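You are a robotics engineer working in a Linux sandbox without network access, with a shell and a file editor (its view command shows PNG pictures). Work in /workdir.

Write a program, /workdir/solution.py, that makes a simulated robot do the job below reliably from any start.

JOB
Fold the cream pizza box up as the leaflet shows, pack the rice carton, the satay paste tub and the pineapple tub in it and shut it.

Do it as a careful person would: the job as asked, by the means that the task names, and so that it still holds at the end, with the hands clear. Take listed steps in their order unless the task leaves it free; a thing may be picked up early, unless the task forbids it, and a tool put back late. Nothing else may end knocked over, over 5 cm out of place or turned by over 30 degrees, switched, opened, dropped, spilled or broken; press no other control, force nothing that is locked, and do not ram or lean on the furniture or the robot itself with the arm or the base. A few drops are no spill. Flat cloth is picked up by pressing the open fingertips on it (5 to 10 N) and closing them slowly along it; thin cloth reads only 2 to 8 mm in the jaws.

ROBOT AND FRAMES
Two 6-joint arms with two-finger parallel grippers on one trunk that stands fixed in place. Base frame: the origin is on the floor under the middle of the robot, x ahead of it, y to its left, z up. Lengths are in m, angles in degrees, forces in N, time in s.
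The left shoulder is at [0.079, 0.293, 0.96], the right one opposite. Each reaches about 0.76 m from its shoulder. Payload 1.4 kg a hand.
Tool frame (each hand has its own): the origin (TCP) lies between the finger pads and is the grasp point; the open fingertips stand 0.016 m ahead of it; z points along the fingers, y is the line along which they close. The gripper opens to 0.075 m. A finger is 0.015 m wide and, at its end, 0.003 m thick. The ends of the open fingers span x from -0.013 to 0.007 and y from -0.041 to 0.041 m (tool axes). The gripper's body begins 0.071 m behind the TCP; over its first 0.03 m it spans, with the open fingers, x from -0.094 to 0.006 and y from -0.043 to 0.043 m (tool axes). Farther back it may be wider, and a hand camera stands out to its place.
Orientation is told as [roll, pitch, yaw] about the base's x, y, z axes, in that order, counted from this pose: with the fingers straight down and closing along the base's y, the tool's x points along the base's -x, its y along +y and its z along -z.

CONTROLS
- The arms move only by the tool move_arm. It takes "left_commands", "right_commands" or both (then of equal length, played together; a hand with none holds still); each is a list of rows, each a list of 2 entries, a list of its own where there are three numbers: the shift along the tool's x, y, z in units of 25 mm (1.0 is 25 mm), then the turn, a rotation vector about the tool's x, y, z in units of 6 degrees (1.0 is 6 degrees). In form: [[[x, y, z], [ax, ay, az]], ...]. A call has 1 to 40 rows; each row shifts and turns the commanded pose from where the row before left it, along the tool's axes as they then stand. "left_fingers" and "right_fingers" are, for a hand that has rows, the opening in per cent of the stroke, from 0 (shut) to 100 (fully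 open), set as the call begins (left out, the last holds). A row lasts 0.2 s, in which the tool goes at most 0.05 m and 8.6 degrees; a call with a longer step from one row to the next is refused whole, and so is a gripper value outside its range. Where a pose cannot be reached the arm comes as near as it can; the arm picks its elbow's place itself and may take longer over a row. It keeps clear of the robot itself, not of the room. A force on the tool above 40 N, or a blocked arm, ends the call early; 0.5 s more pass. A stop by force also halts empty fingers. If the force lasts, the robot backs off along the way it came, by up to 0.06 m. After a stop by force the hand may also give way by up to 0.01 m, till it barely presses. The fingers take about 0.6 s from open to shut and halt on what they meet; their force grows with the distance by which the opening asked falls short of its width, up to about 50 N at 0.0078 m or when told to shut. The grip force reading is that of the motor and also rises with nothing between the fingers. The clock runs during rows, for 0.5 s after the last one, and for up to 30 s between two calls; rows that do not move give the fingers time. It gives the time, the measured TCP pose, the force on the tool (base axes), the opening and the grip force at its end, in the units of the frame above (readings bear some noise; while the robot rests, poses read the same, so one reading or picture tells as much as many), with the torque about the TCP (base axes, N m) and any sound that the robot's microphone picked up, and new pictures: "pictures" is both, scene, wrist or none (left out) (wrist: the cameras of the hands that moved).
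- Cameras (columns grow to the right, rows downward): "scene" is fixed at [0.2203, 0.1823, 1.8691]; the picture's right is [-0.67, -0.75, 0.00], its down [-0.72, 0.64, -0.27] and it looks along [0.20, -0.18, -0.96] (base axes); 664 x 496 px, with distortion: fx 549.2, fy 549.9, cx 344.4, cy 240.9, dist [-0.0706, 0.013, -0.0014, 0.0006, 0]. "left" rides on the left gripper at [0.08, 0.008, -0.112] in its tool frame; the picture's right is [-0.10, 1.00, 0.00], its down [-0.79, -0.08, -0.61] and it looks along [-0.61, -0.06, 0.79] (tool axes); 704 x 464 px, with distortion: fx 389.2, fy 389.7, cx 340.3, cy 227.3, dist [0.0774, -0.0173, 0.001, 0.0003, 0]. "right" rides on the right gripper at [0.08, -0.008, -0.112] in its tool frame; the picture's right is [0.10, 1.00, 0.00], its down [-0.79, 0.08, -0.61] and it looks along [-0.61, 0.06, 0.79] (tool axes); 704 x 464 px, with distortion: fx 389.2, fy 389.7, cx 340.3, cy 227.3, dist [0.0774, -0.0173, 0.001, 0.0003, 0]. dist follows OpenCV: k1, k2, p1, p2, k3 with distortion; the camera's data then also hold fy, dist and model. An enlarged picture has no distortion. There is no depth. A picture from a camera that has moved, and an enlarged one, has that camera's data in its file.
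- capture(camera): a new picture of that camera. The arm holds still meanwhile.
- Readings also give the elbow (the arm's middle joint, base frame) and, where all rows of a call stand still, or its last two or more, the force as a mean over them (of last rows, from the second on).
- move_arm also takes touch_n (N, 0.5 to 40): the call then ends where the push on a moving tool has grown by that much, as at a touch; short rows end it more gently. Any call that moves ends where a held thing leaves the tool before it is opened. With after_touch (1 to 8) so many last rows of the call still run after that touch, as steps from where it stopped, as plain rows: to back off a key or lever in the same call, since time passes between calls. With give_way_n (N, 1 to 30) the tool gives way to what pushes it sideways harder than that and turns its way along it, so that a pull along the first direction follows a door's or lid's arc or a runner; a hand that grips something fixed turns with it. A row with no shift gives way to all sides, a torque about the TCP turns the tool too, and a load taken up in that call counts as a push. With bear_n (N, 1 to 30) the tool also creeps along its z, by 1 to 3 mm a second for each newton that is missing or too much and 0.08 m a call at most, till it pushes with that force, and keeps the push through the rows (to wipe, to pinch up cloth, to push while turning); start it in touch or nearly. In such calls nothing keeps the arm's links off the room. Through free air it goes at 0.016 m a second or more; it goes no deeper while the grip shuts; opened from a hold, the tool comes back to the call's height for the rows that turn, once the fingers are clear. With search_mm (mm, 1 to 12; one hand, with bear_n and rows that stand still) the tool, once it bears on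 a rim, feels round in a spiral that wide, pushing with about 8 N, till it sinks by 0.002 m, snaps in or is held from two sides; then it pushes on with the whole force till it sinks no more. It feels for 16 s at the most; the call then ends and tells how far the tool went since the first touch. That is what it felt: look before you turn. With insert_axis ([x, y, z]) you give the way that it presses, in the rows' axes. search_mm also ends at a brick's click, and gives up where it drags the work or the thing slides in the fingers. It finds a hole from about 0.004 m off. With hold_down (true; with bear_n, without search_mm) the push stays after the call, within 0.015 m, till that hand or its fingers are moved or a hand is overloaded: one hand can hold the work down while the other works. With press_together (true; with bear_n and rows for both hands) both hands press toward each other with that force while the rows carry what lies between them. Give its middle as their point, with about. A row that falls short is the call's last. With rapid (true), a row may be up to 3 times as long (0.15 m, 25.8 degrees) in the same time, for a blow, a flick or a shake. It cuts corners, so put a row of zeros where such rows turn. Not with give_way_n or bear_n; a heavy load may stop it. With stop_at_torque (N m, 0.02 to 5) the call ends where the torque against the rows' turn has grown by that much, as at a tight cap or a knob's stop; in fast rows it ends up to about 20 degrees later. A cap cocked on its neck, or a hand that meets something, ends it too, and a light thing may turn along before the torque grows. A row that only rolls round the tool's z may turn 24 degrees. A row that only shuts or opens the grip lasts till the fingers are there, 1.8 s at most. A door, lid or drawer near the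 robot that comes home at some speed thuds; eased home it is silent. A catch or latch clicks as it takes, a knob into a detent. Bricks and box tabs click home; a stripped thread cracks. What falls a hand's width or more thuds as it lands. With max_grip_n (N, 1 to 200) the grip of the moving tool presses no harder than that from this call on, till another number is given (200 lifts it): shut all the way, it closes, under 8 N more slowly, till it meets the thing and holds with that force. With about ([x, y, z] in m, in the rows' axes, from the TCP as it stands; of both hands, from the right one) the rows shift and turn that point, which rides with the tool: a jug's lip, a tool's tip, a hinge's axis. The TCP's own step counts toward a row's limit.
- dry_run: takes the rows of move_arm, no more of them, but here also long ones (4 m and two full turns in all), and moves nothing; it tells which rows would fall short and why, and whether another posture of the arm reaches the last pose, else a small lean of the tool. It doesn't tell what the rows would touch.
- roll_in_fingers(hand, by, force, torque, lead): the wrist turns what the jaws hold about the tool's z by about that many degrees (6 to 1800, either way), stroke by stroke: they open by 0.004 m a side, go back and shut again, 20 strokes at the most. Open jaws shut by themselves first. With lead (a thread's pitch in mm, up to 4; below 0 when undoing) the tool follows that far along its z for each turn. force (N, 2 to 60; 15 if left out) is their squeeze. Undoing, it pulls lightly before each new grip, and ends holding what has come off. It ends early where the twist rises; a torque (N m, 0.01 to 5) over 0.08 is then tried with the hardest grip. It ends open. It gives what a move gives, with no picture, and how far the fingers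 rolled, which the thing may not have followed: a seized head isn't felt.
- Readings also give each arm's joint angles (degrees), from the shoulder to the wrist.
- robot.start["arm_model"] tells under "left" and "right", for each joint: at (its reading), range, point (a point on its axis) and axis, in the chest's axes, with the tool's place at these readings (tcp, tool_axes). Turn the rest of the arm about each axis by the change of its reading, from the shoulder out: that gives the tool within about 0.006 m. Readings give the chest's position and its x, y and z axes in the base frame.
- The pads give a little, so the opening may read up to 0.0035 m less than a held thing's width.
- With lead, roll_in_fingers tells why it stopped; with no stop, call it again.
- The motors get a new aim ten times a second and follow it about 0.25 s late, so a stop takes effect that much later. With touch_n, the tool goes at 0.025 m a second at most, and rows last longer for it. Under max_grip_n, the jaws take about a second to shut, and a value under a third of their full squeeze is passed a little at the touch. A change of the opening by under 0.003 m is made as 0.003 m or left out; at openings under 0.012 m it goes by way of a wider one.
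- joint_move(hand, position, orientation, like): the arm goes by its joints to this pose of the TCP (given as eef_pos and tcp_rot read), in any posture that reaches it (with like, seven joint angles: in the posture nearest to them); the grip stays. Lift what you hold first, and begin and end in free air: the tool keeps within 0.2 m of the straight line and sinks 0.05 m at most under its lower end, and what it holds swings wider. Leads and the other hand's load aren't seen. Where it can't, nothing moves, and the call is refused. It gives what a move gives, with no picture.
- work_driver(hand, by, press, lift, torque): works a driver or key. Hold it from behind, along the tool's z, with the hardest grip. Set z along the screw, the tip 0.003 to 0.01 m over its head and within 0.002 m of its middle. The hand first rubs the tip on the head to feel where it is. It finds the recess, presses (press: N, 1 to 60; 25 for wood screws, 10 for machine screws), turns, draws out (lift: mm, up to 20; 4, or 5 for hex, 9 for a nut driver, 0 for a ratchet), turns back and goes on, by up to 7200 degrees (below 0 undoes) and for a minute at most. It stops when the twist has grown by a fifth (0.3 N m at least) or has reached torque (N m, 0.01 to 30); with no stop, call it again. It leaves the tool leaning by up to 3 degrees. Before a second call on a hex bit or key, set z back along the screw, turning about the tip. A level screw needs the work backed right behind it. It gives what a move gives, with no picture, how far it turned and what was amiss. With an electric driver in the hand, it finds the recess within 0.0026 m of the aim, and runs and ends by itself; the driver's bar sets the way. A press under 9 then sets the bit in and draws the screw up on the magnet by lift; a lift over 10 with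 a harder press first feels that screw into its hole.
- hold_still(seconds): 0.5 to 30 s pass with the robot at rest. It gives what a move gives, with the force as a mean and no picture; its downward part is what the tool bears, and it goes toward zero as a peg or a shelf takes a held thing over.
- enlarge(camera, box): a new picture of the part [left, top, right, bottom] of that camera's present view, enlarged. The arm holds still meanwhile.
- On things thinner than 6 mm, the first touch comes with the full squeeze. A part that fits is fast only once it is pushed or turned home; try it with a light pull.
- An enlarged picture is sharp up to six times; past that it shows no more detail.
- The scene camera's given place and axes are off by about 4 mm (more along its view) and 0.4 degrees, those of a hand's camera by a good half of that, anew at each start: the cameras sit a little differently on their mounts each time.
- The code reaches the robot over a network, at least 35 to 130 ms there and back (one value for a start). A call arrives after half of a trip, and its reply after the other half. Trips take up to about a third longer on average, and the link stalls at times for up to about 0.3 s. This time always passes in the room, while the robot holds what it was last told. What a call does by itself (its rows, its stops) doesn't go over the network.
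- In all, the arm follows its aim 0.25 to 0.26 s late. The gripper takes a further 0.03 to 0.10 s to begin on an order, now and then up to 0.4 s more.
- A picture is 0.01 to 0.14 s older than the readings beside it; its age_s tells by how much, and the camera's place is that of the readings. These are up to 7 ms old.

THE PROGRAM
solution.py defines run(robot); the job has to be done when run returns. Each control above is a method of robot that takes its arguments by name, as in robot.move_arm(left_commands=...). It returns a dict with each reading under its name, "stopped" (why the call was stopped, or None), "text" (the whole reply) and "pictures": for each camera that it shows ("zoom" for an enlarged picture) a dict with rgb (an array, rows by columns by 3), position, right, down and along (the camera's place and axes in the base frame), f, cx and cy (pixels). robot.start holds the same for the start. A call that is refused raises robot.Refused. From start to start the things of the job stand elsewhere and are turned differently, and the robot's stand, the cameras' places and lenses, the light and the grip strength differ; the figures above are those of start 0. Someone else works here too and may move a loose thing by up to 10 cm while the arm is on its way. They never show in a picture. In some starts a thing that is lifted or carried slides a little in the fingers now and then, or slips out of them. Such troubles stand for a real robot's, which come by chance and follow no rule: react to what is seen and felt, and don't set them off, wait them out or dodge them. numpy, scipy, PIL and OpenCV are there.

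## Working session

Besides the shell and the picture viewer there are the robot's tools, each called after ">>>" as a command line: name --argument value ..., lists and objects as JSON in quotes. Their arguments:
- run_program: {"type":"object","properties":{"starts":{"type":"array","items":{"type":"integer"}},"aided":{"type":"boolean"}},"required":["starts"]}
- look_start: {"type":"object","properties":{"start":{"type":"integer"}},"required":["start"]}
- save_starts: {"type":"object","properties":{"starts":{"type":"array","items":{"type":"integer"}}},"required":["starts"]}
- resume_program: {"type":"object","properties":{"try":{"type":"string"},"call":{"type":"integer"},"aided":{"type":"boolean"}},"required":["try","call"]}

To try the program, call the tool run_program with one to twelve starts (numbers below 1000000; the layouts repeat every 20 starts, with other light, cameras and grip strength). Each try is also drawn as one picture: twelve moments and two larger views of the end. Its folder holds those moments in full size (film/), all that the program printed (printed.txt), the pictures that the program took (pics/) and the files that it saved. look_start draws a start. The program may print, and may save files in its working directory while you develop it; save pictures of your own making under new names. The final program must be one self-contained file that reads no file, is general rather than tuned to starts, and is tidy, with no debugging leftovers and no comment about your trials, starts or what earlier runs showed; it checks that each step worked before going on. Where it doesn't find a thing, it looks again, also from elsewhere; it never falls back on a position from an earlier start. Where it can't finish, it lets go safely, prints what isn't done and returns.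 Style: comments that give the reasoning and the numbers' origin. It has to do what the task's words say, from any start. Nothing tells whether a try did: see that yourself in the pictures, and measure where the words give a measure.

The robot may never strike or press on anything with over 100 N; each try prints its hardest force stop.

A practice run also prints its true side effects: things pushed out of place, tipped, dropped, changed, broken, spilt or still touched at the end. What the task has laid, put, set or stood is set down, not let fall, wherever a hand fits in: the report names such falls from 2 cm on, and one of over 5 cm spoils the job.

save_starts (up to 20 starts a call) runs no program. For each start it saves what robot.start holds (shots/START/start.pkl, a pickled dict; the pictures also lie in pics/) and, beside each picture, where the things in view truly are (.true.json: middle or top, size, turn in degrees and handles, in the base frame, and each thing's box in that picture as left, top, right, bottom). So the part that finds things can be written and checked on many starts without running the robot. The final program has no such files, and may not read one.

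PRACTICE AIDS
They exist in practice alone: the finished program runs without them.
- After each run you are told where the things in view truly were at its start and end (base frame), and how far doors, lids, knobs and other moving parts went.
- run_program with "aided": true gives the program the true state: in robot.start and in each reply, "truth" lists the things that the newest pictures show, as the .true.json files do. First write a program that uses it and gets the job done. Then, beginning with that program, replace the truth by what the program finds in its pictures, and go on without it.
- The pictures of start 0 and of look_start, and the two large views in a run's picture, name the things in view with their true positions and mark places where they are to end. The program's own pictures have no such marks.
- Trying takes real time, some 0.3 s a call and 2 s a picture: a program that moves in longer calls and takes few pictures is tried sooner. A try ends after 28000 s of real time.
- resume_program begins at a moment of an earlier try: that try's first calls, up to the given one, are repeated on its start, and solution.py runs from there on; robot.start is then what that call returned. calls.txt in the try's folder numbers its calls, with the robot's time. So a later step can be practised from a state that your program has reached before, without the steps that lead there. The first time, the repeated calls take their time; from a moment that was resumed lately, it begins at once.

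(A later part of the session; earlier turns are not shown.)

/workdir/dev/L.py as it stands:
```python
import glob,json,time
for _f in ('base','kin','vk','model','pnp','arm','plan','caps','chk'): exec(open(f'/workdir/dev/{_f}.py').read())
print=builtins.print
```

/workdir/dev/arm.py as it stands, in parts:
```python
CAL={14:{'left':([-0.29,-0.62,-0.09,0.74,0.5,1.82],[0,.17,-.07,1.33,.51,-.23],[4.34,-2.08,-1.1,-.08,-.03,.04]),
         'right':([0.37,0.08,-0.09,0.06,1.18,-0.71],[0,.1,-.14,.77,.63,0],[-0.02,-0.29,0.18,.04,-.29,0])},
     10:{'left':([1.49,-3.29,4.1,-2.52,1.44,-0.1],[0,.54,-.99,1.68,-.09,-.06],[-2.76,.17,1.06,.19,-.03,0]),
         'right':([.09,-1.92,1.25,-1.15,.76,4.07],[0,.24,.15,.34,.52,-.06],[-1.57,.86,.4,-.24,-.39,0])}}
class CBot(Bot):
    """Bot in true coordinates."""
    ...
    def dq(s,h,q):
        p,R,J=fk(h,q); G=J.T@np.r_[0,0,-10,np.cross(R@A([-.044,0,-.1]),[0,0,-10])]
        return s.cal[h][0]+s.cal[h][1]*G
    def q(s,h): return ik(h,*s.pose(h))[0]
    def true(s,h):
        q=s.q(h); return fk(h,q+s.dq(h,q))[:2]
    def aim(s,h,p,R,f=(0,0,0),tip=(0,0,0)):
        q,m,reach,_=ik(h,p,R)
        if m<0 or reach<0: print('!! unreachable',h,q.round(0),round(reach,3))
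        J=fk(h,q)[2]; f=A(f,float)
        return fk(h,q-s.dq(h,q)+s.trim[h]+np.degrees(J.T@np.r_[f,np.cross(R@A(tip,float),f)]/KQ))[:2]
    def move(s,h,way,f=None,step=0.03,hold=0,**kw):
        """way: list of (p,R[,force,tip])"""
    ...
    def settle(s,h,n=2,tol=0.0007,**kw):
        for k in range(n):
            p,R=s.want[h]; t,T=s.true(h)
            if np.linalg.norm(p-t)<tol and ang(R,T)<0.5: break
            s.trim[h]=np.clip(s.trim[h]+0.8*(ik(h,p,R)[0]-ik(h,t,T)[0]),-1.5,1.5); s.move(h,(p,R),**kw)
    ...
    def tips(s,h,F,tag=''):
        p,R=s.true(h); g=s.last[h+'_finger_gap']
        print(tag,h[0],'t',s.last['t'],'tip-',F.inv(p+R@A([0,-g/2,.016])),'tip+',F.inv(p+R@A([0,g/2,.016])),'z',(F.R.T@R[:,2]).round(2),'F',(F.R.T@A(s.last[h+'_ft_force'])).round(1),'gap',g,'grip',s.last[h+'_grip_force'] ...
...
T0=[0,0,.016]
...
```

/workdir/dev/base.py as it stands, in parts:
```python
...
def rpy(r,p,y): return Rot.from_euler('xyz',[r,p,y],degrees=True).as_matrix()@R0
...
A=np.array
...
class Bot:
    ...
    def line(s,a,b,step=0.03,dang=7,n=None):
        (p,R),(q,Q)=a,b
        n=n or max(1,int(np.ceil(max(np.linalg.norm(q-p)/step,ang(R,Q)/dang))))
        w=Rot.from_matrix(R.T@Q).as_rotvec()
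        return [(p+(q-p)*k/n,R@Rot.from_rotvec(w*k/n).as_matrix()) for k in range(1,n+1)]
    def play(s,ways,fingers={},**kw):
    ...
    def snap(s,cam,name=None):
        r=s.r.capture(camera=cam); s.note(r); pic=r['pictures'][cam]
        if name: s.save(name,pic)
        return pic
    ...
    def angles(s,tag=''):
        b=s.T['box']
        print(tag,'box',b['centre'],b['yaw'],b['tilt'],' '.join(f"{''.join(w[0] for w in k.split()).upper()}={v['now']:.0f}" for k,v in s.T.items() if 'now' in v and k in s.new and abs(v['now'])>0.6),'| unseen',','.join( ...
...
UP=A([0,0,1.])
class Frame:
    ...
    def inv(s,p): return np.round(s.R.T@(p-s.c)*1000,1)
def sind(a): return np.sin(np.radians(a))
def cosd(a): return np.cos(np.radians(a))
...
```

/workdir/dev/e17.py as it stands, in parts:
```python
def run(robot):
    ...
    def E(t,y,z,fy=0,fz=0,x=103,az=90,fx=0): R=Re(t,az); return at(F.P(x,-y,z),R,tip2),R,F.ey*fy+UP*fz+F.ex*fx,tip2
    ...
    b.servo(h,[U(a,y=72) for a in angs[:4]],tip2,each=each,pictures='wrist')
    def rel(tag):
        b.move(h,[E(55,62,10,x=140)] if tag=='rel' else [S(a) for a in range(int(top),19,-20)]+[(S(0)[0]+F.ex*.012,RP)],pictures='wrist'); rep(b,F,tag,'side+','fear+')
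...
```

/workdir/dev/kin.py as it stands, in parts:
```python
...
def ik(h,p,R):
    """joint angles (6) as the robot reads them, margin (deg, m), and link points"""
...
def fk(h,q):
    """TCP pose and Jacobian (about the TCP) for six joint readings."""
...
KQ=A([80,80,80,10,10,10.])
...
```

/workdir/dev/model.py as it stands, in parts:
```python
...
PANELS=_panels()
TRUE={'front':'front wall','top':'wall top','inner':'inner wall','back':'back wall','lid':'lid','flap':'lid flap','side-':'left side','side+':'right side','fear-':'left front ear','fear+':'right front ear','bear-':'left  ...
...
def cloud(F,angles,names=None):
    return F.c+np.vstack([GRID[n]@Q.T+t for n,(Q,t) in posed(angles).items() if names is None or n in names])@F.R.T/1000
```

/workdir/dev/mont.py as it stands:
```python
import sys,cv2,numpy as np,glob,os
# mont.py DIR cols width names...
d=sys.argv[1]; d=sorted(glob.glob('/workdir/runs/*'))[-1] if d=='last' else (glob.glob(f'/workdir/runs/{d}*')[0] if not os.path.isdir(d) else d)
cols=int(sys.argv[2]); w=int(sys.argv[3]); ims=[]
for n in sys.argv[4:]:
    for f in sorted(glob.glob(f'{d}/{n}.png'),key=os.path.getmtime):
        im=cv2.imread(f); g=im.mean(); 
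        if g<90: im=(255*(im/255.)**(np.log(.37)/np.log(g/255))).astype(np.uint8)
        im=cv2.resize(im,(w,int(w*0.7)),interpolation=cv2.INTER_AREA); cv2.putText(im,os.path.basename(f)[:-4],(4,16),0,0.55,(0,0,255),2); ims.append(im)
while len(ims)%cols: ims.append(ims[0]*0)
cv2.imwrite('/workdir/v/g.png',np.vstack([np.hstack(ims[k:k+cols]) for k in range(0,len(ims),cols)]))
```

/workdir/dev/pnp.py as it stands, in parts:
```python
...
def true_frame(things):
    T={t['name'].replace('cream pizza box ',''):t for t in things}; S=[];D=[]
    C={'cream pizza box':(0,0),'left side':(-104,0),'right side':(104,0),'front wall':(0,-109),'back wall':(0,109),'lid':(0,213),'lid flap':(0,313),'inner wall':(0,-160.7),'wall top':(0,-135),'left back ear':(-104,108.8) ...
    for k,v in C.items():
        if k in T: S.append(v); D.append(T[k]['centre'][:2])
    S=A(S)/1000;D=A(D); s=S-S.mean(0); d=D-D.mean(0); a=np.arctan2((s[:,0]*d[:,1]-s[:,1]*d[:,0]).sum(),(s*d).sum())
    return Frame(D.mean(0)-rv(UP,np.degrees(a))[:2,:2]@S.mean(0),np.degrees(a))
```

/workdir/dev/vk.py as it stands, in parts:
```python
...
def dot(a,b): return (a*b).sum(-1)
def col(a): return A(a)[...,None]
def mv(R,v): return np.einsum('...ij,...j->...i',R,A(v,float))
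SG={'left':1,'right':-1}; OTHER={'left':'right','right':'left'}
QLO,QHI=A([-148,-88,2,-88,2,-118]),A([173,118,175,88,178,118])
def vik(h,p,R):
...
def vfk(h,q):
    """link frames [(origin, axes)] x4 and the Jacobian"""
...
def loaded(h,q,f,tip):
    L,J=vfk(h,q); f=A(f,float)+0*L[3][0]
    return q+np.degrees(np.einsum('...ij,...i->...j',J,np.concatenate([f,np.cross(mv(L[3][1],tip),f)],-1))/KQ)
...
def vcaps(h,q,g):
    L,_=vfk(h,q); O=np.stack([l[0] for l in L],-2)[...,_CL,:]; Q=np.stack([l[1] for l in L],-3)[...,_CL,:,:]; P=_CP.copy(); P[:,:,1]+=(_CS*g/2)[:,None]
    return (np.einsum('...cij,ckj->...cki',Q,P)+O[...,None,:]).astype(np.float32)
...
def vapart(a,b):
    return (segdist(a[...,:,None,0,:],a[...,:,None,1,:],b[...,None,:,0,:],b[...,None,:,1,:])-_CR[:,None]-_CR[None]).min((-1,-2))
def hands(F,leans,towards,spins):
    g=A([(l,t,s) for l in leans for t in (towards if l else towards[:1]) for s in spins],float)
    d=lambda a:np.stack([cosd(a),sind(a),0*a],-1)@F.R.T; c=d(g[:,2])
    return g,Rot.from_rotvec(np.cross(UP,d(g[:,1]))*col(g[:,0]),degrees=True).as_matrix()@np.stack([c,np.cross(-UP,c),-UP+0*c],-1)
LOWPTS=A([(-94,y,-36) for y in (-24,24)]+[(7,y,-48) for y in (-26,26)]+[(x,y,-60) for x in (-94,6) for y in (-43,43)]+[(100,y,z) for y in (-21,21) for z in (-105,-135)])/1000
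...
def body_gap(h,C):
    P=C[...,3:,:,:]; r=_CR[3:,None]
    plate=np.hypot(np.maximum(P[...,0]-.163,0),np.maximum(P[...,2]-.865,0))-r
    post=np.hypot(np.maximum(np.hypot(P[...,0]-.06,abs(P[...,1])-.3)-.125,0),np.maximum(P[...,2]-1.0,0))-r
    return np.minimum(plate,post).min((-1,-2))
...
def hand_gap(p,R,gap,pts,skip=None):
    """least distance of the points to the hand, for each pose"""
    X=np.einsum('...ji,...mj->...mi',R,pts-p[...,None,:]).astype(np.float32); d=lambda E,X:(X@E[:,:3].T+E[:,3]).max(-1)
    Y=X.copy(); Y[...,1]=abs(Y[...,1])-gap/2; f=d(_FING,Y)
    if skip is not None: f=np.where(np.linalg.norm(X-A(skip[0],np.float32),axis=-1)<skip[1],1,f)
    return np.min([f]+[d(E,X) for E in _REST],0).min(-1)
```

```bash
cd /workdir; cat dev/top.py; python3 - <<'E'
exec(open('/workdir/dev/L.py').read())
names=set()
for s in range(20):
    T={}
    for f in glob.glob(f'shots/{s}/pics/*.true.json'):
        t=json.load(open(f))
        for x in (t['things'] if isinstance(t,dict) else t): T[x['name']]=x; names.add(x['name'])
    g=lambda k:[(x['centre'],x.get('yaw'),x.get('size')) for n,x in T.items() if k in n]
    F=true_frame(list(T.values()))
    print(s,F.c[:2].round(3),round(F.yaw),'board',[(a[0][:2],a[1]) for a in g('board')],'leaf',g('leaflet'))
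print([n for n in names if 'pizza' not in n])
E
```

```text
import sys; sys.path.insert(0,'/workdir/dev')
from base import *
ims=[]
for i in range(20):
    p=pickle.load(open(f'/workdir/shots/{i}/start.pkl','rb'))['pictures']['scene']
    Y,X=np.meshgrid(np.arange(0.7,-0.55,-1/320),np.arange(0.95,0.0,-1/320))
    uv=project(p,np.stack([X,Y,X*0+0.74],-1)).astype(np.float32)
    im=cv2.remap(p['rgb'][...,::-1].copy(),uv[...,0],uv[...,1],cv2.INTER_LINEAR)
    for x in (0.2,0.4,0.6): cv2.line(im,(0,int((0.95-x)*320)),(400,int((0.95-x)*320)),(255,255,0))
    for y in (-0.3,0,0.3): cv2.line(im,(int((0.7-y)*320),0),(int((0.7-y)*320),400),(255,255,0))
    cv2.putText(im,str(i),(5,25),0,0.8,(0,0,255),2); ims.append(im)
cv2.imwrite('/workdir/v/top.png',np.vstack([np.hstack(ims[k:k+5]) for k in range(0,20,5)]))
0 [0.525 0.201] 5 board [] leaf []
1 [0.347 0.187] 35 board [([0.375, -0.138], -127.0)] leaf []
2 [0.286 0.045] -3 board [([0.364, -0.222], 89.0)] leaf []
3 [0.443 0.187] -1 board [([0.455, -0.117], 86.0)] leaf []
4 [0.346 0.159] -24 board [([0.323, -0.188], -75.0)] leaf []
5 [0.455 0.017] 31 board [([0.488, -0.268], -66.0)] leaf []
6 [0.266 0.206] 28 board [] leaf [([0.605, 0.032, 0.873], -88.0, [0.42, 0.193, 0.265])]
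7 [0.481 0.209] 27 board [([0.428, -0.134], -138.0)] leaf []
8 [0.403 0.192] 30 board [] leaf []
9 [0.286 0.176] -17 board [([0.296, -0.184], 132.0)] leaf [([0.642, 0.109, 0.873], -107.0, [0.42, 0.193, 0.265])]
10 [0.329 0.076] 18 board [([0.404, -0.243], -145.0)] leaf []
11 [0.484 0.032] 5 board [([0.379, -0.275], 95.0)] leaf []
12 [0.405 0.131] 32 board [([0.52, -0.186], 157.0)] leaf []
13 [0.555 0.2  ] 17 board [([0.476, -0.233], -151.0)] leaf []
14 [0.385 0.036] -4 board [([0.454, -0.256], -99.0)] leaf []
15 [0.535 0.075] 31 board [] leaf []
16 [0.326 0.243] 6 board [([0.305, -0.115], 20.0)] leaf []
17 [0.419 0.192] -14 board [] leaf []
18 [0.477 0.255] 19 board [] leaf []
19 [0.381 0.211] -9 board [([0.293, -0.165], 79.0)] leaf []
['rice kit board', 'pineapple tub', 'rice carton', 'satay paste tub']
```

```bash
cd /workdir; cat > dev/plan.py <<'E'
def pads(d,tilts,leans,azs=(0,)):
    """orientations in which a finger's pad faces along the level direction d"""
    g=A([(t,l,a,c) for t in tilts for l in leans for a in azs for c in (-1,1)],float)
    D=col(cosd(g[:,2]))*d+col(sind(g[:,2]))*np.cross(UP,d)
    z0=D*col(sind(g[:,0]))-UP*col(cosd(g[:,0])); x0=col(g[:,3])*np.cross(UP,D); c,s=col(cosd(g[:,1])),col(sind(g[:,1]))
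    z,x=z0*c-x0*s,x0*c+z0*s; y=np.cross(z,x)
    return g,np.stack([x,y,z],-1),-np.sign(dot(y,D))
def hand_gap(p,R,gap,pts,tip=None,skip=0):
    """least distance of the points to the hand, for each pose"""
    X=((pts-p[...,None,:])@R).astype(np.float32); d=lambda E,X:(X@E[:,:3].T+E[:,3]).max(-1)
    Y=X.copy(); Y[...,1]=abs(Y[...,1])-gap/2; f=d(_FING,Y)
    if skip: f=np.where(np.linalg.norm(X-tip[...,None,:],axis=-1)<skip,1,f)
    return np.min([f]+[d(E,X) for E in _REST],0).min(-1)
def thin(pts,step):
    return pts[np.unique((pts/step).round().astype(int),axis=0,return_index=True)[1]]
class Option:
    """K ways to lead a tool point through M points"""
    def __init__(s,h,R,tip,P,f,gap,cost,clouds,label=None,skip=.014,margin=5,room=.002):
        K,M=len(R),P.shape[-2]; R=np.broadcast_to(R[:,None] if R.ndim==3 else R,(K,M,3,3)); tip=A(tip,float)
        tip=np.broadcast_to(tip[:,None] if tip.ndim==2 else tip,(K,M,3)); P=np.broadcast_to(P,(K,M,3)); f=np.broadcast_to(A(f,float),(K,M,3))
        p=P-mv(R,tip); q,m=vik(h,p,R); qc=loaded(h,q,f,tip); off=np.linalg.norm(vfk(h,qc)[0][3][0]-p,axis=-1).max(1)
        m=np.minimum(m,np.minimum(qc-QLO,QHI-qc).min(-1)+3).min(1); low=(p[...,2,None]+R[...,2,:]@LOWPTS.T).min((1,2))
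        i=np.flatnonzero((m>margin)&(low>.752)&(off<.108)); s.why=[K,int((m>margin).sum()),len(i)]
        C=vcaps(h,np.concatenate([q[i],qc[i]],1),gap); ok=body_gap(h,C).min(1,initial=1)>0; i,C=i[ok],C[ok]; s.why.append(len(i))
        for j,c in enumerate(clouds):
            j=min(j,M-1)
            for part in np.array_split(c[np.argsort(-c[:,2])],len(c)//200+1):
                if len(part) and len(i): ok=hand_gap(p[i,j],R[i,j],gap,part,tip[i,j],skip)>room; i,C=i[ok],C[ok]
        s.why.append(len(i)); cost=cost+np.clip(15-m,0,None)*.3+off*30; o=np.argsort(cost[i]); i=i[o]; s.C=C[o]
        s.h,s.gap=h,gap; s.p,s.R,s.tip,s.f,s.q,s.qc,s.cost,s.m,s.off=(x[i] for x in (p,R,tip,f,q,qc,cost,m,off))
        s.label=None if label is None else label[i]
    def way(s,k): return [(s.p[k,j],s.R[k,j],s.f[k,j],s.tip[k,j]) for j in range(s.p.shape[1])]
    def tell(s,k): return f'{s.h} {s.label[k] if s.label is not None else k} cost {s.cost[k]:.1f} m {s.m[k]:.0f} off {s.off[k]*1000:.0f}'
def pair(pairs,want=.012,nw=16):
    best=(30,)
    for W,H in pairs:
        for w in range(min(nw,len(W.cost))):
            i=np.arange(len(H.cost)); d=np.ones(len(i)); M=W.q.shape[1]
            for j in [M-1,2*M-1,M//2,M+M//2]+list(range(2*M)):
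                c=W.cost[w]+H.cost[i]+np.maximum(0,want-d)*1000; ok=c<best[0]; i,d=i[ok],d[ok]
                if not len(i): break
                d=np.minimum(d,vapart(H.C[i,j//M],W.C[w,j]))
            else:
                c=W.cost[w]+H.cost[i]+np.maximum(0,want-d)*1000; k=c.argmin()
                if c[k]<best[0]: best=c[k],W,w,H,i[k],d[k]
    if len(best)==1: raise SystemError('no plan '+' | '.join(f'{x.h} {x.why}' for p in pairs for x in p))
    c,W,w,H,o,d=best; print('PLAN',W.tell(w),'| hold',H.tell(o),'| apart',round(d*1000))
    return W,w,H,o
def holders(h,F,spots,N,cl,leans=(0,15,30,45),side=(0,0,0)):
    g,R=hands(F,leans,range(0,360,45),range(0,360,30)); n=len(g); spots=A(spots,float)
    P=np.repeat(A([F.P(*s[:2],3) for s in spots]),n,0)[:,None]; lab=np.c_[np.repeat(spots[:,:2],n,0),np.tile(g,(len(spots),1))]
    cl=thin(cl[cl[:,2]>.7455],.006)
    return Option(h,np.tile(R,(len(spots),1,1)),T0,P,A(side)-N*UP,0,np.repeat(spots[:,2],n)+lab[:,2]*.02,[cl],lab,skip=0,room=.005)
def fam(n): return [n]+[k for c,P in PANELS.items() if P[0]==n for k in fam(c)]
def raised(F,st,names=None):
    c=cloud(F,st,names); return c[c[:,2]>.7445]
def side_path(s,a0,a1=172,y=-45,deep=13,r2=32):
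    """finger tip (x,z), force (x,z) and angle for overfolding a side"""
    out=[]
    for a in list(np.arange(a0,a1-5,12.))+[a1]:
        c,n=A([cosd(a),sind(a)]),A([-sind(a),cosd(a)]); edge=44.8*c-1.5*n+A([-deep*sind(14),-deep]); face=r2*c-2.5*n; w=np.clip((a-65)/25,0,1)
        P=edge*(1-w)+face*w+[81.5,1.5]; P[1]=max(P[1],2); f=7*n-np.interp(a,[20,80],[5,0])*c
        out.append((a,A([s*P[0],y,P[1]]),A([s*f[0],0,f[1]])))
    return out
def plan_side(F,st,s,a0,N=18):
    n='side'+'-+'[s>0]; pairs=[]; others=raised(F,st,[k for k in PANELS if k not in fam(n)])
    cl=np.vstack([others]+[cloud(F,{**st,n:a},fam(n)) for a in (90,115,140,170)])
    for h,e in (('right',-1),('left',1)):
        g,R,sg=pads(-s*F.ex,(8,14,20),(0,15,30,42)); gap=.045; ys=(20,45,65); tip=np.c_[np.where(g[:,1]>0,.005,0),sg*gap/2,0*sg+.015]
        paths=[side_path(s,a0,y=e*y) for y in ys]; rep_=lambda x:np.repeat(A(x),len(g),0); til=lambda x:np.concatenate([x]*len(ys))
        W=Option(h,til(R),til(tip),rep_([[F.P(*p) for _,p,_ in path] for path in paths]),A([F.R@f for _,_,f in paths[0]]),gap,til(abs(g[:,0]-14)*.1+g[:,1]*.02)+rep_(ys)*.02,[others]*len(paths[0]),np.c_[til(g),rep_(ys)*e]); W.angles=[a for a,_,_ in paths[0]]
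        pairs.append((W,holders(OTHER[h],F,[(s*x,-e*v,v*.03+(15-x)*.04) for x in (15,-10) for v in (15,40,65)],N,cl)))
    return pair(pairs)
E
python3 - <<'E'
exec(open('/workdir/dev/L.py').read())
for c,yaw in (((.385,.036),-4),((.329,.077),18),((.36,.12),0),((.36,.22),0),((.32,.22),0),((.32,.22),-15),((.43,.1),0)):
    F=Frame(c,yaw); print(c,yaw)
    for s in (1,-1):
        t=time.time()
        try: plan_side(F,{},s,20)
        except SystemError as e: print(e)
        print('  ',round(time.time()-t,1))
E
```

```text
(0.385, 0.036) -4
PLAN right [ 14.  42.   0.   1. -45.] cost 3.5 m 22 off 58 | hold left [ 15.  15.  15. 180. 240.] cost 3.3 m 29 off 84 | apart 12
   0.8
PLAN right [ 14.   0.   0.  -1. -65.] cost 2.7 m 54 off 48 | hold left [-15.  15.  45.  90. 180.] cost 3.6 m 45 off 74 | apart 13
   1.0
(0.329, 0.077) 18
PLAN left [14.  0.  0. -1. 20.] cost 1.9 m 20 off 50 | hold right [-10. -15.  30. 180. 270.] cost 4.8 m 62 off 92 | apart 12
   0.7
PLAN right [ 14.  42.   0.  -1. -45.] cost 4.3 m 30 off 85 | hold left [-15.  15.  15.   0. 180.] cost 2.1 m 43 off 43 | apart 13
   0.8
(0.36, 0.12) 0
PLAN right [ 14.  42.   0.   1. -65.] cost 3.9 m 16 off 59 | hold left [-10.  15.   0.   0. 240.] cost 2.7 m 36 off 43 | apart 24
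   0.7
PLAN right [ 14.   0.   0.  -1. -65.] cost 2.8 m 34 off 50 | hold left [-15.  15.  45.  90. 180.] cost 3.1 m 43 off 59 | apart 13
   0.9
(0.36, 0.22) 0
PLAN left [14.  0.  0.  1. 45.] cost 2.6 m 16 off 56 | hold right [-10. -65.  15. 225. 300.] cost 6.3 m 15 off 102 | apart 20
   0.2
PLAN right [ 14.  30.   0.  -1. -65.] cost 4.0 m 44 off 71 | hold left [-15.  15.  15.  90. 180.] cost 1.7 m 55 off 31 | apart 13
   1.0
(0.32, 0.22) 0
PLAN right [  8.  42.   0.   1. -65.] cost 4.7 m 16 off 66 | hold left [-10.  15.   0.   0. 240.] cost 2.3 m 41 off 28 | apart 22
   0.6
no plan right [72, 28, 28, 0, 0] | left [1800, 1136, 826, 640, 579] | left [72, 18, 18, 0, 0] | right [1800, 357, 103, 70, 54]
   0.2
(0.32, 0.22) -15
PLAN right [ 14.  30.   0.   1. -65.] cost 3.5 m 15 off 54 | hold left [-10.  15.   0.   0. 240.] cost 2.2 m 44 off 25 | apart 19
   0.6
no plan right [72, 24, 24, 0, 0] | left [1800, 1132, 835, 675, 590] | left [72, 23, 23, 0, 0] | right [1800, 392, 113, 86, 68]
   0.3
(0.43, 0.1) 0
PLAN left [ 8. 42.  0. -1. 45.] cost 4.1 m 15 off 57 | hold right [ 15. -40.  15. 180. 120.] cost 4.7 m 17 off 106 | apart 27
   0.4
PLAN right [ 14.   0.   0.  -1. -65.] cost 3.0 m 25 off 57 | hold left [-15.  15.  45.  90. 180.] cost 3.5 m 44 off 73 | apart 13
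   0.7
```

```bash
cd /workdir; cat > dev/exe.py <<'E'
def parkpose(h): sg=SG[h]; return A([.27,.42*sg,1.0]),rpy(0,0,30*sg)
def travel(b,h,p,R,f=None,up=.06,top=.86):
    p0,R0=b.true(h); b.trim[h]=np.zeros(6); a=p0+UP*max(0,min(.12,max(top-p0[2],up*(p0[2]<.9)))); c=p+UP*max(0,top-p[2])
    while ik(h,a,R0)[1]<1 and a[2]>p0[2]: a=a-UP*.01
    qa,qb=ik(h,a,R0)[0],ik(h,c,R)[0]; n=int(abs(qb-qa).max()/6)+1
    way=[(a,R0)]+[fk(h,qa+(qb-qa)*k/n)[:2] for k in range(1,n+1)]; z0=min(a[2],c[2])
    way=[(x+UP*max(0,z0-x[2]),X) for x,X in way]
    b.move(h,way[0],step=.04); b.move(h,way[1:]+[(p,R)],f,step=.04)
def park(b,*hs):
    for h in hs: travel(b,h,*parkpose(h))
def press(b,H,o):
    p,R,f,tip=H.way(o)[0]; h=H.h; travel(b,h,p+UP*.03,R,0); b.move(h,(p+UP*.008,R)); b.settle(h)
    b.move(h,[(p,R),(p,R,-5*UP,tip)],step=.004); b.move(h,(p,R,f,tip),step=.01)
def unpress(b,h):
    p,R=b.want[h]; b.move(h,[(p,R,-2*UP,T0),(p+UP*.03,R)],step=.01)
def lead(b,h,steps,tol=.003,n=3,fmax=13,gain=.7,each=None,**kw):
    """steps: p,R,f,tip,free"""
    off=b.trim[h].copy()
    for i,(p,R,f,tip,u) in enumerate(steps):
        goal=p+R@tip; u=A(u,float)
        for k in range(n):
            t,T=b.true(h); e=goal-t-T@tip; pp=p-u*(u@e)*(k>0); q=ik(h,pp,R)[0]; J=fk(h,q)[2]
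            ff=np.degrees(J.T@np.r_[f,np.cross(R@tip,f)]/KQ)
            b.play({h:b.line(b.cmd[h],fk(h,q-b.dq(h,q)+ff+off)[:2],.02)},**kw)
            if b.last['stopped'] or 'out of reach' in b.last['text'] or 'other arm' in b.last['text']: raise SystemError('short')
            t,T=b.true(h); e=goal-t-T@tip; slack=u*(u@e); e=e-slack
            new=off+gain*(ik(h,p-slack,R)[0]-ik(h,t,T)[0]); tot=np.linalg.norm(np.linalg.lstsq(J.T,KQ*np.radians(new+ff),rcond=None)[0][:3])
            if tot<max(fmax,np.linalg.norm(f)+3): off=new
            if np.linalg.norm(e)<tol: break
        b.want[h]=(p,R)
        if each: each(i,k)
def shot(b,F,tag,*names,cams=('right',)):
    for c in cams: b.snap(c,c[0]+tag)
    bx=b.T['box']; print('  ##',tag,'t',b.last['t'],' '.join(f"{k}={b.T[TRUE[k]]['now']}{'' if TRUE[k] in b.new else '?'}" if TRUE[k] in b.T else '' for k in names),'box',F.inv(A(bx['centre'])),bx['yaw'],bx['tilt'])
def reframe(b): bx=b.T['box']; return Frame(bx['centre'],bx['yaw'])
def overfold_side(b,F,st,s,a0,N=18):
    W,w,H,o=plan_side(F,st,s,a0,N); h=W.h; n='side'+'-+'[s>0]; way=W.way(w); press(b,H,o); b.tips(H.h,F)
    p,R,f,tip=way[0]; out=s*F.ex
    travel(b,h,p+out*.012+UP*.03,R,60); b.move(h,(p+out*.012,R)); b.settle(h); b.move(h,(p,R,-out*4,tip),step=.005); b.tips(h,F)
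    steps=[(p,R,f,tip,(out*cosd(a)+UP*sind(a))*(a<62)) for (p,R,f,tip),a in zip(way,W.angles)]
    def each(i,k): b.tips(h,F,f'{W.angles[i]:.0f} {k}'); shot(b,F,f'{n}{i}',n,'fear'+n[-1],'bear'+n[-1],cams=(h,))
    lead(b,h,steps,each=each); p,R,f,tip=way[-1]
    b.move(h,(p,R,-UP*14,tip),step=.01); each(len(way)-1,9)
    b.move(h,[w[:2] for w in way[:5:-1]]+[(way[6][0]+out*.012+UP*.04,R)],step=.01); shot(b,F,n+'rel',n,'fear'+n[-1],'bear'+n[-1],cams=(h,))
    park(b,h); unpress(b,H.h); park(b,H.h)
E
sed -i 's#dev/plan.py dev/\$1.py#dev/plan.py dev/exe.py dev/$1.py#' dev/mk; sed -i "s/'plan','caps'/'plan','exe','caps'/" dev/L.py
python3 - <<'E'
s=open('/workdir/dev/e17.py').read()
a=s.index("    def rel(tag)")
s=s[:a]+'''    robot.hold_still(seconds=30); shot(b,F,'h30','side+','fear+')
    for k in range(4): robot.hold_still(seconds=30)
    shot(b,F,'h150','side+','fear+')
    b.move(h,[E(55,62,10,x=140)]); shot(b,F,'rel','side+','fear+')
    robot.hold_still(seconds=30); shot(b,F,'rel30','side+','fear+')
    park(b,h); unpress(b,'left'); park(b,'left'); a0=b.T[TRUE['side+']]['now']
    overfold_side(b,reframe(b),{'fear+':19},1,a0)
'''
open('/workdir/dev/e18.py','w').write(s)
E
dev/mk e18
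```

```text
(no output)
```

>>> run_program --starts '[14]' --aided true

```text
start 14: the program ran to its end; ended at 324 s after 121 calls; force stops 0; side effects: none; picture: runs/035_start14/film.png
truly, at the start (base frame, m): cream pizza box middle [0.385, 0.036, 0.742], turned -4.0 degrees; rice carton middle [0.541, -0.269, 0.764], turned -99.0 degrees; cream pizza box inside top [0.385, 0.038, 0.743], turned -4.0 degrees; satay paste tub middle [0.37, -0.243, 0.765], turned -99.0 degrees; pineapple tub middle [0.454, -0.256, 0.765], turned -99.0 degrees; cream pizza box left side middle [0.281, 0.043, 0.742], turned to -0.0 degrees (shut 90.0, open 0.0); cream pizza box left back ear middle [0.288, 0.151, 0.742], turned to -0.0 degrees (shut 90.0, open 0.0); rice kit board middle [0.454, -0.256, 0.744], turned -99.0 degrees; cream pizza box back wall middle [0.392, 0.145, 0.742], turned to -0.0 degrees (shut 90.0, open 0.0); cream pizza box inner wall middle [0.374, -0.124, 0.742], turned to 0.0 degrees (shut 90.0, open 0.0); cream pizza box wall top middle [0.376, -0.099, 0.742], turned to 0.0 degrees (shut 90.0, open 0.0); cream pizza box left front ear middle [0.274, -0.069, 0.742], turned to -0.0 degrees (shut 90.0, open 0.0); cream pizza box front wall middle [0.377, -0.073, 0.742], turned to -0.0 degrees (shut 90.0, open 0.0); cream pizza box right side middle [0.489, 0.029, 0.742], turned to -0.0 degrees (shut 90.0, open 0.0); cream pizza box left lid wing middle [0.305, 0.258, 0.741], turned to 0.0 degrees (shut 90.0, open 0.0); cream pizza box right back ear middle [0.496, 0.137, 0.742], turned to -0.0 degrees (shut 90.0, open 0.0)
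truly, at the end (base frame, m): cream pizza box middle [0.378, 0.035, 0.741], turned -7.0 degrees; rice carton middle [0.541, -0.269, 0.764], turned -99.0 degrees; cream pizza box inside top [0.378, 0.037, 0.743], turned -7.0 degrees; satay paste tub middle [0.37, -0.243, 0.765], turned -99.0 degrees; pineapple tub middle [0.454, -0.256, 0.765], turned -99.0 degrees; cream pizza box lid flap middle [0.415, 0.346, 0.742], turned to 0.0 degrees (shut 90.0, open 0.0); cream pizza box left lid wing middle [0.309, 0.261, 0.742], turned to 0.0 degrees (shut 90.0, open 0.0); cream pizza box lid middle [0.403, 0.247, 0.742], turned to -0.1 degrees (shut 90.0, open 0.0); rice kit board middle [0.454, -0.256, 0.744], turned -99.0 degrees; cream pizza box left back ear middle [0.287, 0.155, 0.742], turned to 0.2 degrees (shut 90.0, open 0.0); cream pizza box right lid wing middle [0.497, 0.239, 0.742], turned to 0.0 degrees (shut 90.0, open 0.0); cream pizza box back wall middle [0.39, 0.144, 0.742], turned to 0.1 degrees (shut 90.0, open 0.0); cream pizza box inner wall middle [0.359, -0.124, 0.742], turned to 0.0 degrees (shut 90.0, open 0.0); cream pizza box wall top middle [0.362, -0.099, 0.742], turned to 0.0 degrees (shut 90.0, open 0.0); cream pizza box right back ear middle [0.489, 0.131, 0.755], turned to 0.0 degrees (shut 90.0, open 0.0); cream pizza box left front ear middle [0.261, -0.063, 0.742], turned to 0.2 degrees (shut 90.0, open 0.0)
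truly, parts that move: cream pizza box left side turns from 90 (shut) to 0 (open) degrees: -0 at the start, -0 to 0.2 on the way, 0.2 at the end; cream pizza box left back ear turns from 90 (shut) to 0 (open) degrees: -0 at the start, -0 to 0.2 on the way, 0.2 at the end; cream pizza box back wall turns from 90 (shut) to 0 (open) degrees: -0 at the start, -0 to 0.1 on the way, 0.1 at the end; cream pizza box inner wall turns from 90 (shut) to 0 (open) degrees: 0 at the start, 0 to 0 on the way, 0 at the end; cream pizza box wall top turns from 90 (shut) to 0 (open) degrees: 0 at the start, 0 to 0 on the way, 0 at the end; cream pizza box left front ear turns from 90 (shut) to 0 (open) degrees: -0 at the start, -0 to 0.2 on the way, 0.2 at the end; cream pizza box front wall turns from 90 (shut) to 0 (open) degrees: -0 at the start, -0 to 0.2 on the way, 0.2 at the end; cream pizza box right side turns from 90 (shut) to 0 (open) degrees: -0 at the start, -0 to 70.4 on the way, 38.2 at the end
```

```bash
cd /workdir; dev/lg | tail -50
```

```text
holder [30. 60. 60.] clear 25 off 79
 l t 12.2 tip- [ 2.  13.1  1.6] tip+ [ 2.  13.1  1.6] z [-0.26 -0.42 -0.87] F [-0.6  0.5 25.8] gap 0.0 grip 38.0
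  ## ea side+=0.0 fear+=41.3 box [0.1 0.2 1. ] -4.0 0
  ## ez side+=0.1 fear+=15.6 box [0.1 0.2 1. ] -4.0 0
 r t 33.7 tip- [115.1 -81.9  -0.6] tip+ [116.6 -38.6  60.7] z [-0.    0.82 -0.58] F [-4.3 -5.1  2.6] gap 0.075 grip 0.6
  ## in side+=2.8 fear+=35.2 box [0.1 0.2 1. ] -4.0 0
0 2 r t 36.3 tip- [121.  -72.9   0.8] tip+ [121.1 -29.   61.6] z [ 0.01  0.81 -0.59] F [ 0.4 -6.4 -1.3] gap 0.075 grip 0.0
  ## 36 side+=6.5 fear+=37.0 box [2.  2.3 1. ] -3.0 0
1 2 r t 38.8 tip- [121.  -72.6   3.8] tip+ [120.3 -28.9  64.7] z [ 0.01  0.81 -0.58] F [ 3.7 -3.7 -5.2] gap 0.075 grip 0.0
  ## 39 side+=9.6 fear+=37.3 box [2.  2.3 1. ] -2.0 0
2 2 r t 41.4 tip- [120.7 -74.6   7. ] tip+ [119.9 -30.1  67.4] z [ 0.02  0.81 -0.59] F [ 6.4  0.  -7.3] gap 0.075 grip 0.2
  ## 41 side+=14.7 fear+=37.3 box [2.  2.3 1. ] -2.0 0
3 2 r t 43.9 tip- [114.4 -74.5  19.5] tip+ [114.9 -30.5  80.2] z [ 0.    0.81 -0.59] F [ 2.8 -3.2 -8.7] gap 0.075 grip 0.4
  ## 44 side+=39.6 fear+=32.6 box [2.  2.3 1. ] -2.0 0
  ## h30 t 43.9 side+=45.6 fear+=29.9 box [1.9 3.3 1. ] -2.0 0
  ## h150 t 43.9 side+=53.7 fear+=26.2 box [1.9 4.3 1. ] -1.0 0
  ## rel t 198.7 side+=29.3 fear+=17.1 box [1.9 4.3 1. ] -1.0 0
  ## rel30 t 198.7 side+=29.3 fear+=17.1 box [1.9 4.3 1. ] -1.0 0
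PLAN right [ 14.  42.   0.   1. -65.] cost 3.9 m 19 off 57 | hold left [-10.  15.   0.   0. 240.] cost 3.2 m 28 off 57 | apart 21
 l t 259.0 tip- [-9.7 17.7  1.5] tip+ [-9.7 17.7  1.5] z [-0.    0.01 -1.  ] F [ 0.6 -0.6 20.4] gap 0.0 grip 37.6
 r t 269.9 tip- [110.5 -61.5   4.7] tip+ [ 67.2 -61.3  17.6] z [-0.21  0.67 -0.71] F [ 6.5 -0.6 -0.6] gap 0.0452 grip 1.7
29 2 r t 272.6 tip- [ 95.5 -57.7  12.9] tip+ [ 52.2 -57.6  26.3] z [-0.21  0.69 -0.69] F [ 3.2 -2.6  0.9] gap 0.0454 grip 1.6
  ## side+0 t 272.6 side+=55.6 fear+=17.0 bear+=0.0 box [0. 0. 1.] -1.0 0
41 2 r t 275.4 tip- [ 82.  -57.    7.5] tip+ [ 39.1 -57.1  21.7] z [-0.23  0.69 -0.69] F [ 5.3 -0.2  0.6] gap 0.0452 grip 1.6
  ## side+1 t 275.4 side+=69.8 fear+=17.0 bear+=0.0 box [0. 0. 1.] -2.0 0
53 2 r t 278.5 tip- [ 75.3 -59.6   2.6] tip+ [ 32.1 -59.2  16.7] z [-0.22  0.68 -0.7 ] F [ 5.6 -1.8  2. ] gap 0.0454 grip 1.5
  ## side+2 t 278.5 side+=70.1 fear+=17.0 bear+=0.0 box [-4.  -2.1  1. ] -3.0 0
65 2 r t 281.3 tip- [ 87.6 -60.   30.1] tip+ [ 44.4 -60.3  43. ] z [-0.22  0.66 -0.72] F [-1.1 -1.7 -0.9] gap 0.0451 grip 0.7
  ## side+3 t 281.3 side+=59.2 fear+=17.0 bear+=0.0 box [-9.9 -5.2  1. ] -7.0 0
77 2 r t 284.0 tip- [ 86.6 -58.   37.2] tip+ [ 43.1 -58.2  48.7] z [-0.19  0.68 -0.71] F [-2.3 -0.5  0.5] gap 0.045 grip 0.1
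  ## side+4 t 284.0 side+=38.2 fear+=17.0 bear+=0.0 box [-9.9 -5.2  1. ] -7.0 0
89 2 r t 286.8 tip- [ 83.5 -60.8  35.9] tip+ [ 39.8 -60.7  46.7] z [-0.18  0.67 -0.72] F [ 0.5  0.9 -0.5] gap 0.045 grip 0.1
  ## side+5 t 286.8 side+=38.2 fear+=17.0 bear+=0.0 box [-8.9 -5.2  1. ] -7.0 0
101 2 r t 289.4 tip- [ 78.9 -60.4  35.4] tip+ [ 35.2 -60.6  46.2] z [-0.18  0.67 -0.72] F [ 0.3  0.  -0.5] gap 0.045 grip 0.1
  ## side+6 t 289.4 side+=38.2 fear+=17.0 bear+=0.0 box [-8.9 -5.2  1. ] -7.0 0
113 1 r t 291.2 tip- [ 72.3 -61.3  33.1] tip+ [ 28.6 -61.3  43.8] z [-0.18  0.66 -0.73] F [ 2.4  0.5 -0.8] gap 0.045 grip 0.0
  ## side+7 t 291.2 side+=38.2 fear+=17.0 bear+=0.0 box [-8.9 -5.2  1. ] -7.0 0
125 2 r t 293.9 tip- [ 66.9 -60.6  31. ] tip+ [ 23.2 -60.6  41.6] z [-0.17  0.67 -0.72] F [ 0.5  0.2 -0.3] gap 0.045 grip 0.1
  ## side+8 t 293.9 side+=38.2 fear+=17.0 bear+=0.0 box [-8.9 -5.2  1. ] -7.0 0
137 1 r t 295.7 tip- [ 60.8 -61.   27. ] tip+ [ 17.1 -61.   37.6] z [-0.17  0.67 -0.72] F [-2.4 -1.1  0.7] gap 0.045 grip 0.1
  ## side+9 t 295.7 side+=38.2 fear+=17.0 bear+=0.0 box [-8.9 -5.2  1. ] -7.0 0
149 2 r t 298.4 tip- [ 56.3 -60.3  21.5] tip+ [ 12.5 -60.2  32. ] z [-0.17  0.67 -0.72] F [ 0.8  0.2 -0.7] gap 0.045 grip 0.0
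  ## side+10 t 298.4 side+=38.2 fear+=17.0 bear+=0.0 box [-8.9 -5.2  1. ] -7.0 0
161 2 r t 301.1 tip- [ 54.  -60.6  17.1] tip+ [ 10.2 -60.7  27.5] z [-0.17  0.67 -0.72] F [0.4 0.3 0.7] gap 0.045 grip 0.0
  ## side+11 t 301.1 side+=38.2 fear+=17.0 bear+=0.0 box [-8.9 -5.2  1. ] -7.0 0
172 2 r t 303.7 tip- [ 52.4 -60.7  10.9] tip+ [  8.7 -60.7  21.5] z [-0.18  0.67 -0.72] F [-0.3  0.1  0.4] gap 0.045 grip 0.2
  ## side+12 t 303.7 side+=38.2 fear+=17.0 bear+=0.0 box [-8.9 -5.2  1. ] -7.0 0
172 9 r t 305.9 tip- [ 48.5 -65.9   1.9] tip+ [  5.2 -65.5  13.1] z [-0.18  0.65 -0.74] F [-2.4 -1.4 12.2] gap 0.0447 grip 0.0
  ## side+12 t 305.9 side+=38.2 fear+=17.0 bear+=0.0 box [-8.9 -5.2  1. ] -7.0 0
  ## side+rel t 310.3 side+=38.2 fear+=17.0 bear+=0.0 box [-8.9 -5.2  1. ] -7.0 0
```

```bash
cd /workdir; sed -n '28,62p' runs/035_start14/calls.txt | cut -c1-150; python3 dev/mont.py last 3 600 'rside+0' 'rside+1' 'rside+2' 'rside+3' 'rside+5' 'rside+rel'
```

```text
28 39.7 s move_arm
29 40.5 s move_arm
30 41.4 s move_arm
31 42.2 s move_arm
32 43.1 s move_arm
33 43.9 s move_arm
34 74.6 s hold_still
35 74.7 s capture
36 105.4 s hold_still
37 136.0 s hold_still
38 166.6 s hold_still
39 197.2 s hold_still
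40 197.4 s capture
41 198.7 s move_arm
42 198.8 s capture
43 229.5 s hold_still
44 229.6 s capture
45 230.7 s move_arm
46 235.6 s move_arm
47 238.7 s move_arm
48 239.7 s move_arm
49 247.0 s move_arm
50 248.6 s move_arm
51 252.8 s move_arm
52 253.7 s move_arm
53 254.5 s move_arm
54 255.4 s move_arm
55 257.4 s move_arm
56 259.0 s move_arm
57 259.9 s move_arm
58 264.9 s move_arm
59 265.7 s move_arm
60 266.6 s move_arm
61 267.4 s move_arm
62 269.9 s move_arm
```

View /workdir/v/g.png

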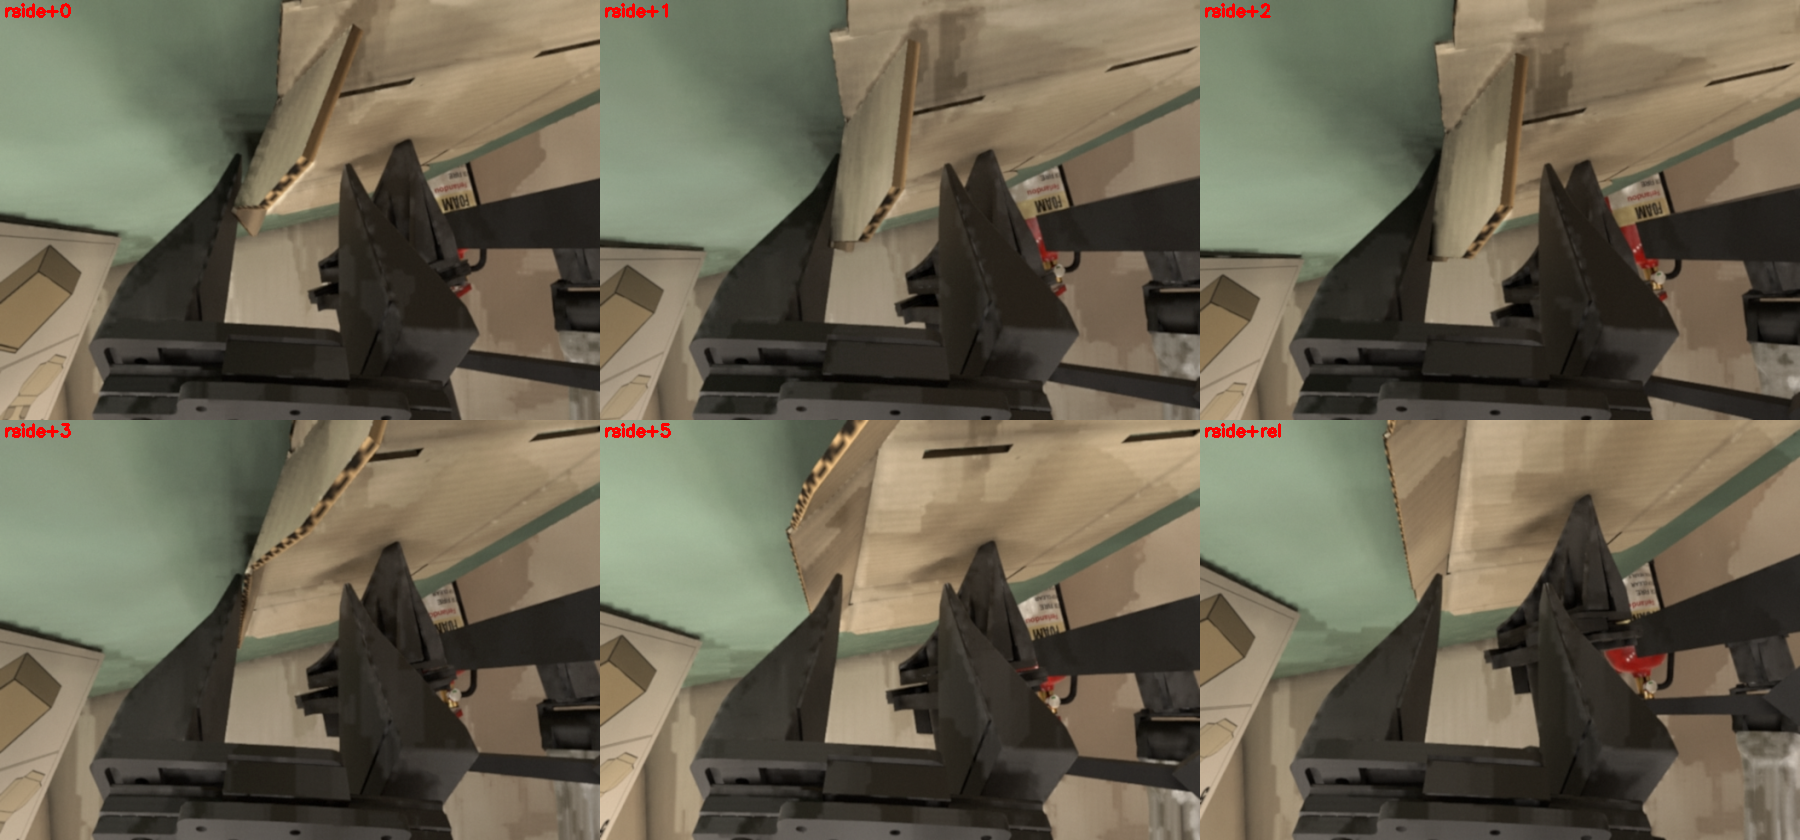

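```bash
cd /workdir; python3 - <<'E'
import re
s=open('dev/plan.py').read()
s=s.replace("def side_path(s,a0,a1=172,y=-45,deep=13,r2=32):","def side_path(s,a0,a1=174,y=-45,deep=16,r2=30):")
s=s.replace("A([-deep*sind(14),-deep])","A([-deep*sind(8),-deep])").replace("w=np.clip((a-65)/25,0,1)","w=np.clip((a-72)/18,0,1)").replace("P[1]=max(P[1],2); f=7*n-np.interp(a,[20,80],[5,0])*c","P[1]=max(P[1],3); f=np.interp(a,[60,100],[5.5,8])*n-np.interp(a,[20,60],[3,0])*c")
s=s.replace("pads(-s*F.ex,(8,14,20),(0,15,30,42))","pads(-s*F.ex,(4,8,12),(0,15,30,42))").replace("abs(g[:,0]-14)*.1","abs(g[:,0]-8)*.1")
open('dev/plan.py','w').write(s)
s=open('dev/exe.py').read()
s=s.replace("(out*cosd(a)+UP*sind(a))*(a<62))","(0,0,0))")
s=s.replace("    for h in hs: travel(b,h,*parkpose(h))\n","    for h in hs: travel(b,h,*parkpose(h))\n    print('parked',hs,b.last['t'])\ndef resumed(robot,cal=14):\n    b=CBot(robot,CAL[cal])\n    for h in b.cmd: b.cmd[h]=b.aim(h,*parkpose(h))\n    return b\n")
open('dev/exe.py','w').write(s)
E
cat > dev/e19.py <<'E'
def run(robot):
    b=resumed(robot); b.snap('scene')
    overfold_side(b,reframe(b),{'fear+':17},1,29)
E
dev/mk e19
```

```text
(no output)
```

>>> resume_program --try "035_start14" --call 49 --aided true

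```text
start 14: the program ran to its end; ended at 319 s after 67 calls; force stops 0; side effects: none; picture: runs/036_start14/film.png
truly, at the start (base frame, m): cream pizza box middle [0.385, 0.036, 0.742], turned -4.0 degrees; rice carton middle [0.541, -0.269, 0.764], turned -99.0 degrees; cream pizza box inside top [0.385, 0.038, 0.743], turned -4.0 degrees; satay paste tub middle [0.37, -0.243, 0.765], turned -99.0 degrees; pineapple tub middle [0.454, -0.256, 0.765], turned -99.0 degrees; cream pizza box left side middle [0.281, 0.043, 0.742], turned to -0.0 degrees (shut 90.0, open 0.0); cream pizza box left back ear middle [0.288, 0.151, 0.742], turned to -0.0 degrees (shut 90.0, open 0.0); rice kit board middle [0.454, -0.256, 0.744], turned -99.0 degrees; cream pizza box back wall middle [0.392, 0.145, 0.742], turned to -0.0 degrees (shut 90.0, open 0.0); cream pizza box inner wall middle [0.374, -0.124, 0.742], turned to 0.0 degrees (shut 90.0, open 0.0); cream pizza box wall top middle [0.376, -0.099, 0.742], turned to 0.0 degrees (shut 90.0, open 0.0); cream pizza box left front ear middle [0.274, -0.069, 0.742], turned to -0.0 degrees (shut 90.0, open 0.0); cream pizza box front wall middle [0.377, -0.073, 0.742], turned to -0.0 degrees (shut 90.0, open 0.0); cream pizza box right side middle [0.489, 0.029, 0.742], turned to -0.0 degrees (shut 90.0, open 0.0); cream pizza box left lid wing middle [0.305, 0.258, 0.741], turned to 0.0 degrees (shut 90.0, open 0.0); cream pizza box right back ear middle [0.496, 0.137, 0.742], turned to -0.0 degrees (shut 90.0, open 0.0)
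truly, at the end (base frame, m): cream pizza box middle [0.38, 0.039, 0.741], turned -4.0 degrees; rice carton middle [0.541, -0.269, 0.764], turned -99.0 degrees; cream pizza box inside top [0.38, 0.041, 0.743], turned -4.0 degrees; satay paste tub middle [0.37, -0.243, 0.765], turned -99.0 degrees; pineapple tub middle [0.454, -0.256, 0.765], turned -99.0 degrees; cream pizza box lid flap middle [0.405, 0.351, 0.742], turned to 0.0 degrees (shut 90.0, open 0.0); cream pizza box left lid wing middle [0.303, 0.262, 0.742], turned to -0.0 degrees (shut 90.0, open 0.0); cream pizza box lid middle [0.397, 0.252, 0.742], turned to -0.1 degrees (shut 90.0, open 0.0); rice kit board middle [0.454, -0.256, 0.744], turned -99.0 degrees; cream pizza box left back ear middle [0.285, 0.156, 0.742], turned to 0.2 degrees (shut 90.0, open 0.0); cream pizza box right lid wing middle [0.491, 0.248, 0.742], turned to -0.0 degrees (shut 90.0, open 0.0); cream pizza box back wall middle [0.389, 0.148, 0.742], turned to 0.1 degrees (shut 90.0, open 0.0); cream pizza box inner wall middle [0.368, -0.121, 0.742], turned to 0.0 degrees (shut 90.0, open 0.0); cream pizza box right back ear middle [0.482, 0.14, 0.76], turned to 0.0 degrees (shut 90.0, open 0.0); cream pizza box wall top middle [0.37, -0.095, 0.742], turned to -0.0 degrees (shut 90.0, open 0.0); cream pizza box left front ear middle [0.268, -0.064, 0.742], turned to 0.1 degrees (shut 90.0, open 0.0)
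truly, parts that move: cream pizza box left side turns from 90 (shut) to 0 (open) degrees: -0 at the start, -0 to 0.1 on the way, 0.1 at the end; cream pizza box left back ear turns from 90 (shut) to 0 (open) degrees: -0 at the start, -0 to 0.2 on the way, 0.2 at the end; cream pizza box back wall turns from 90 (shut) to 0 (open) degrees: -0 at the start, -0 to 0.1 on the way, 0.1 at the end; cream pizza box inner wall turns from 90 (shut) to 0 (open) degrees: 0 at the start, 0 to 0.1 on the way, 0 at the end; cream pizza box wall top turns from 90 (shut) to 0 (open) degrees: 0 at the start, 0 to 0 on the way, -0 at the end; cream pizza box left front ear turns from 90 (shut) to 0 (open) degrees: -0 at the start, -0 to 0.1 on the way, 0.1 at the end; cream pizza box front wall turns from 90 (shut) to 0 (open) degrees: -0 at the start, -0 to 0.1 on the way, 0.1 at the end; cream pizza box right side turns from 90 (shut) to 0 (open) degrees: -0 at the start, -0 to 96.8 on the way, 56.2 at the end
```

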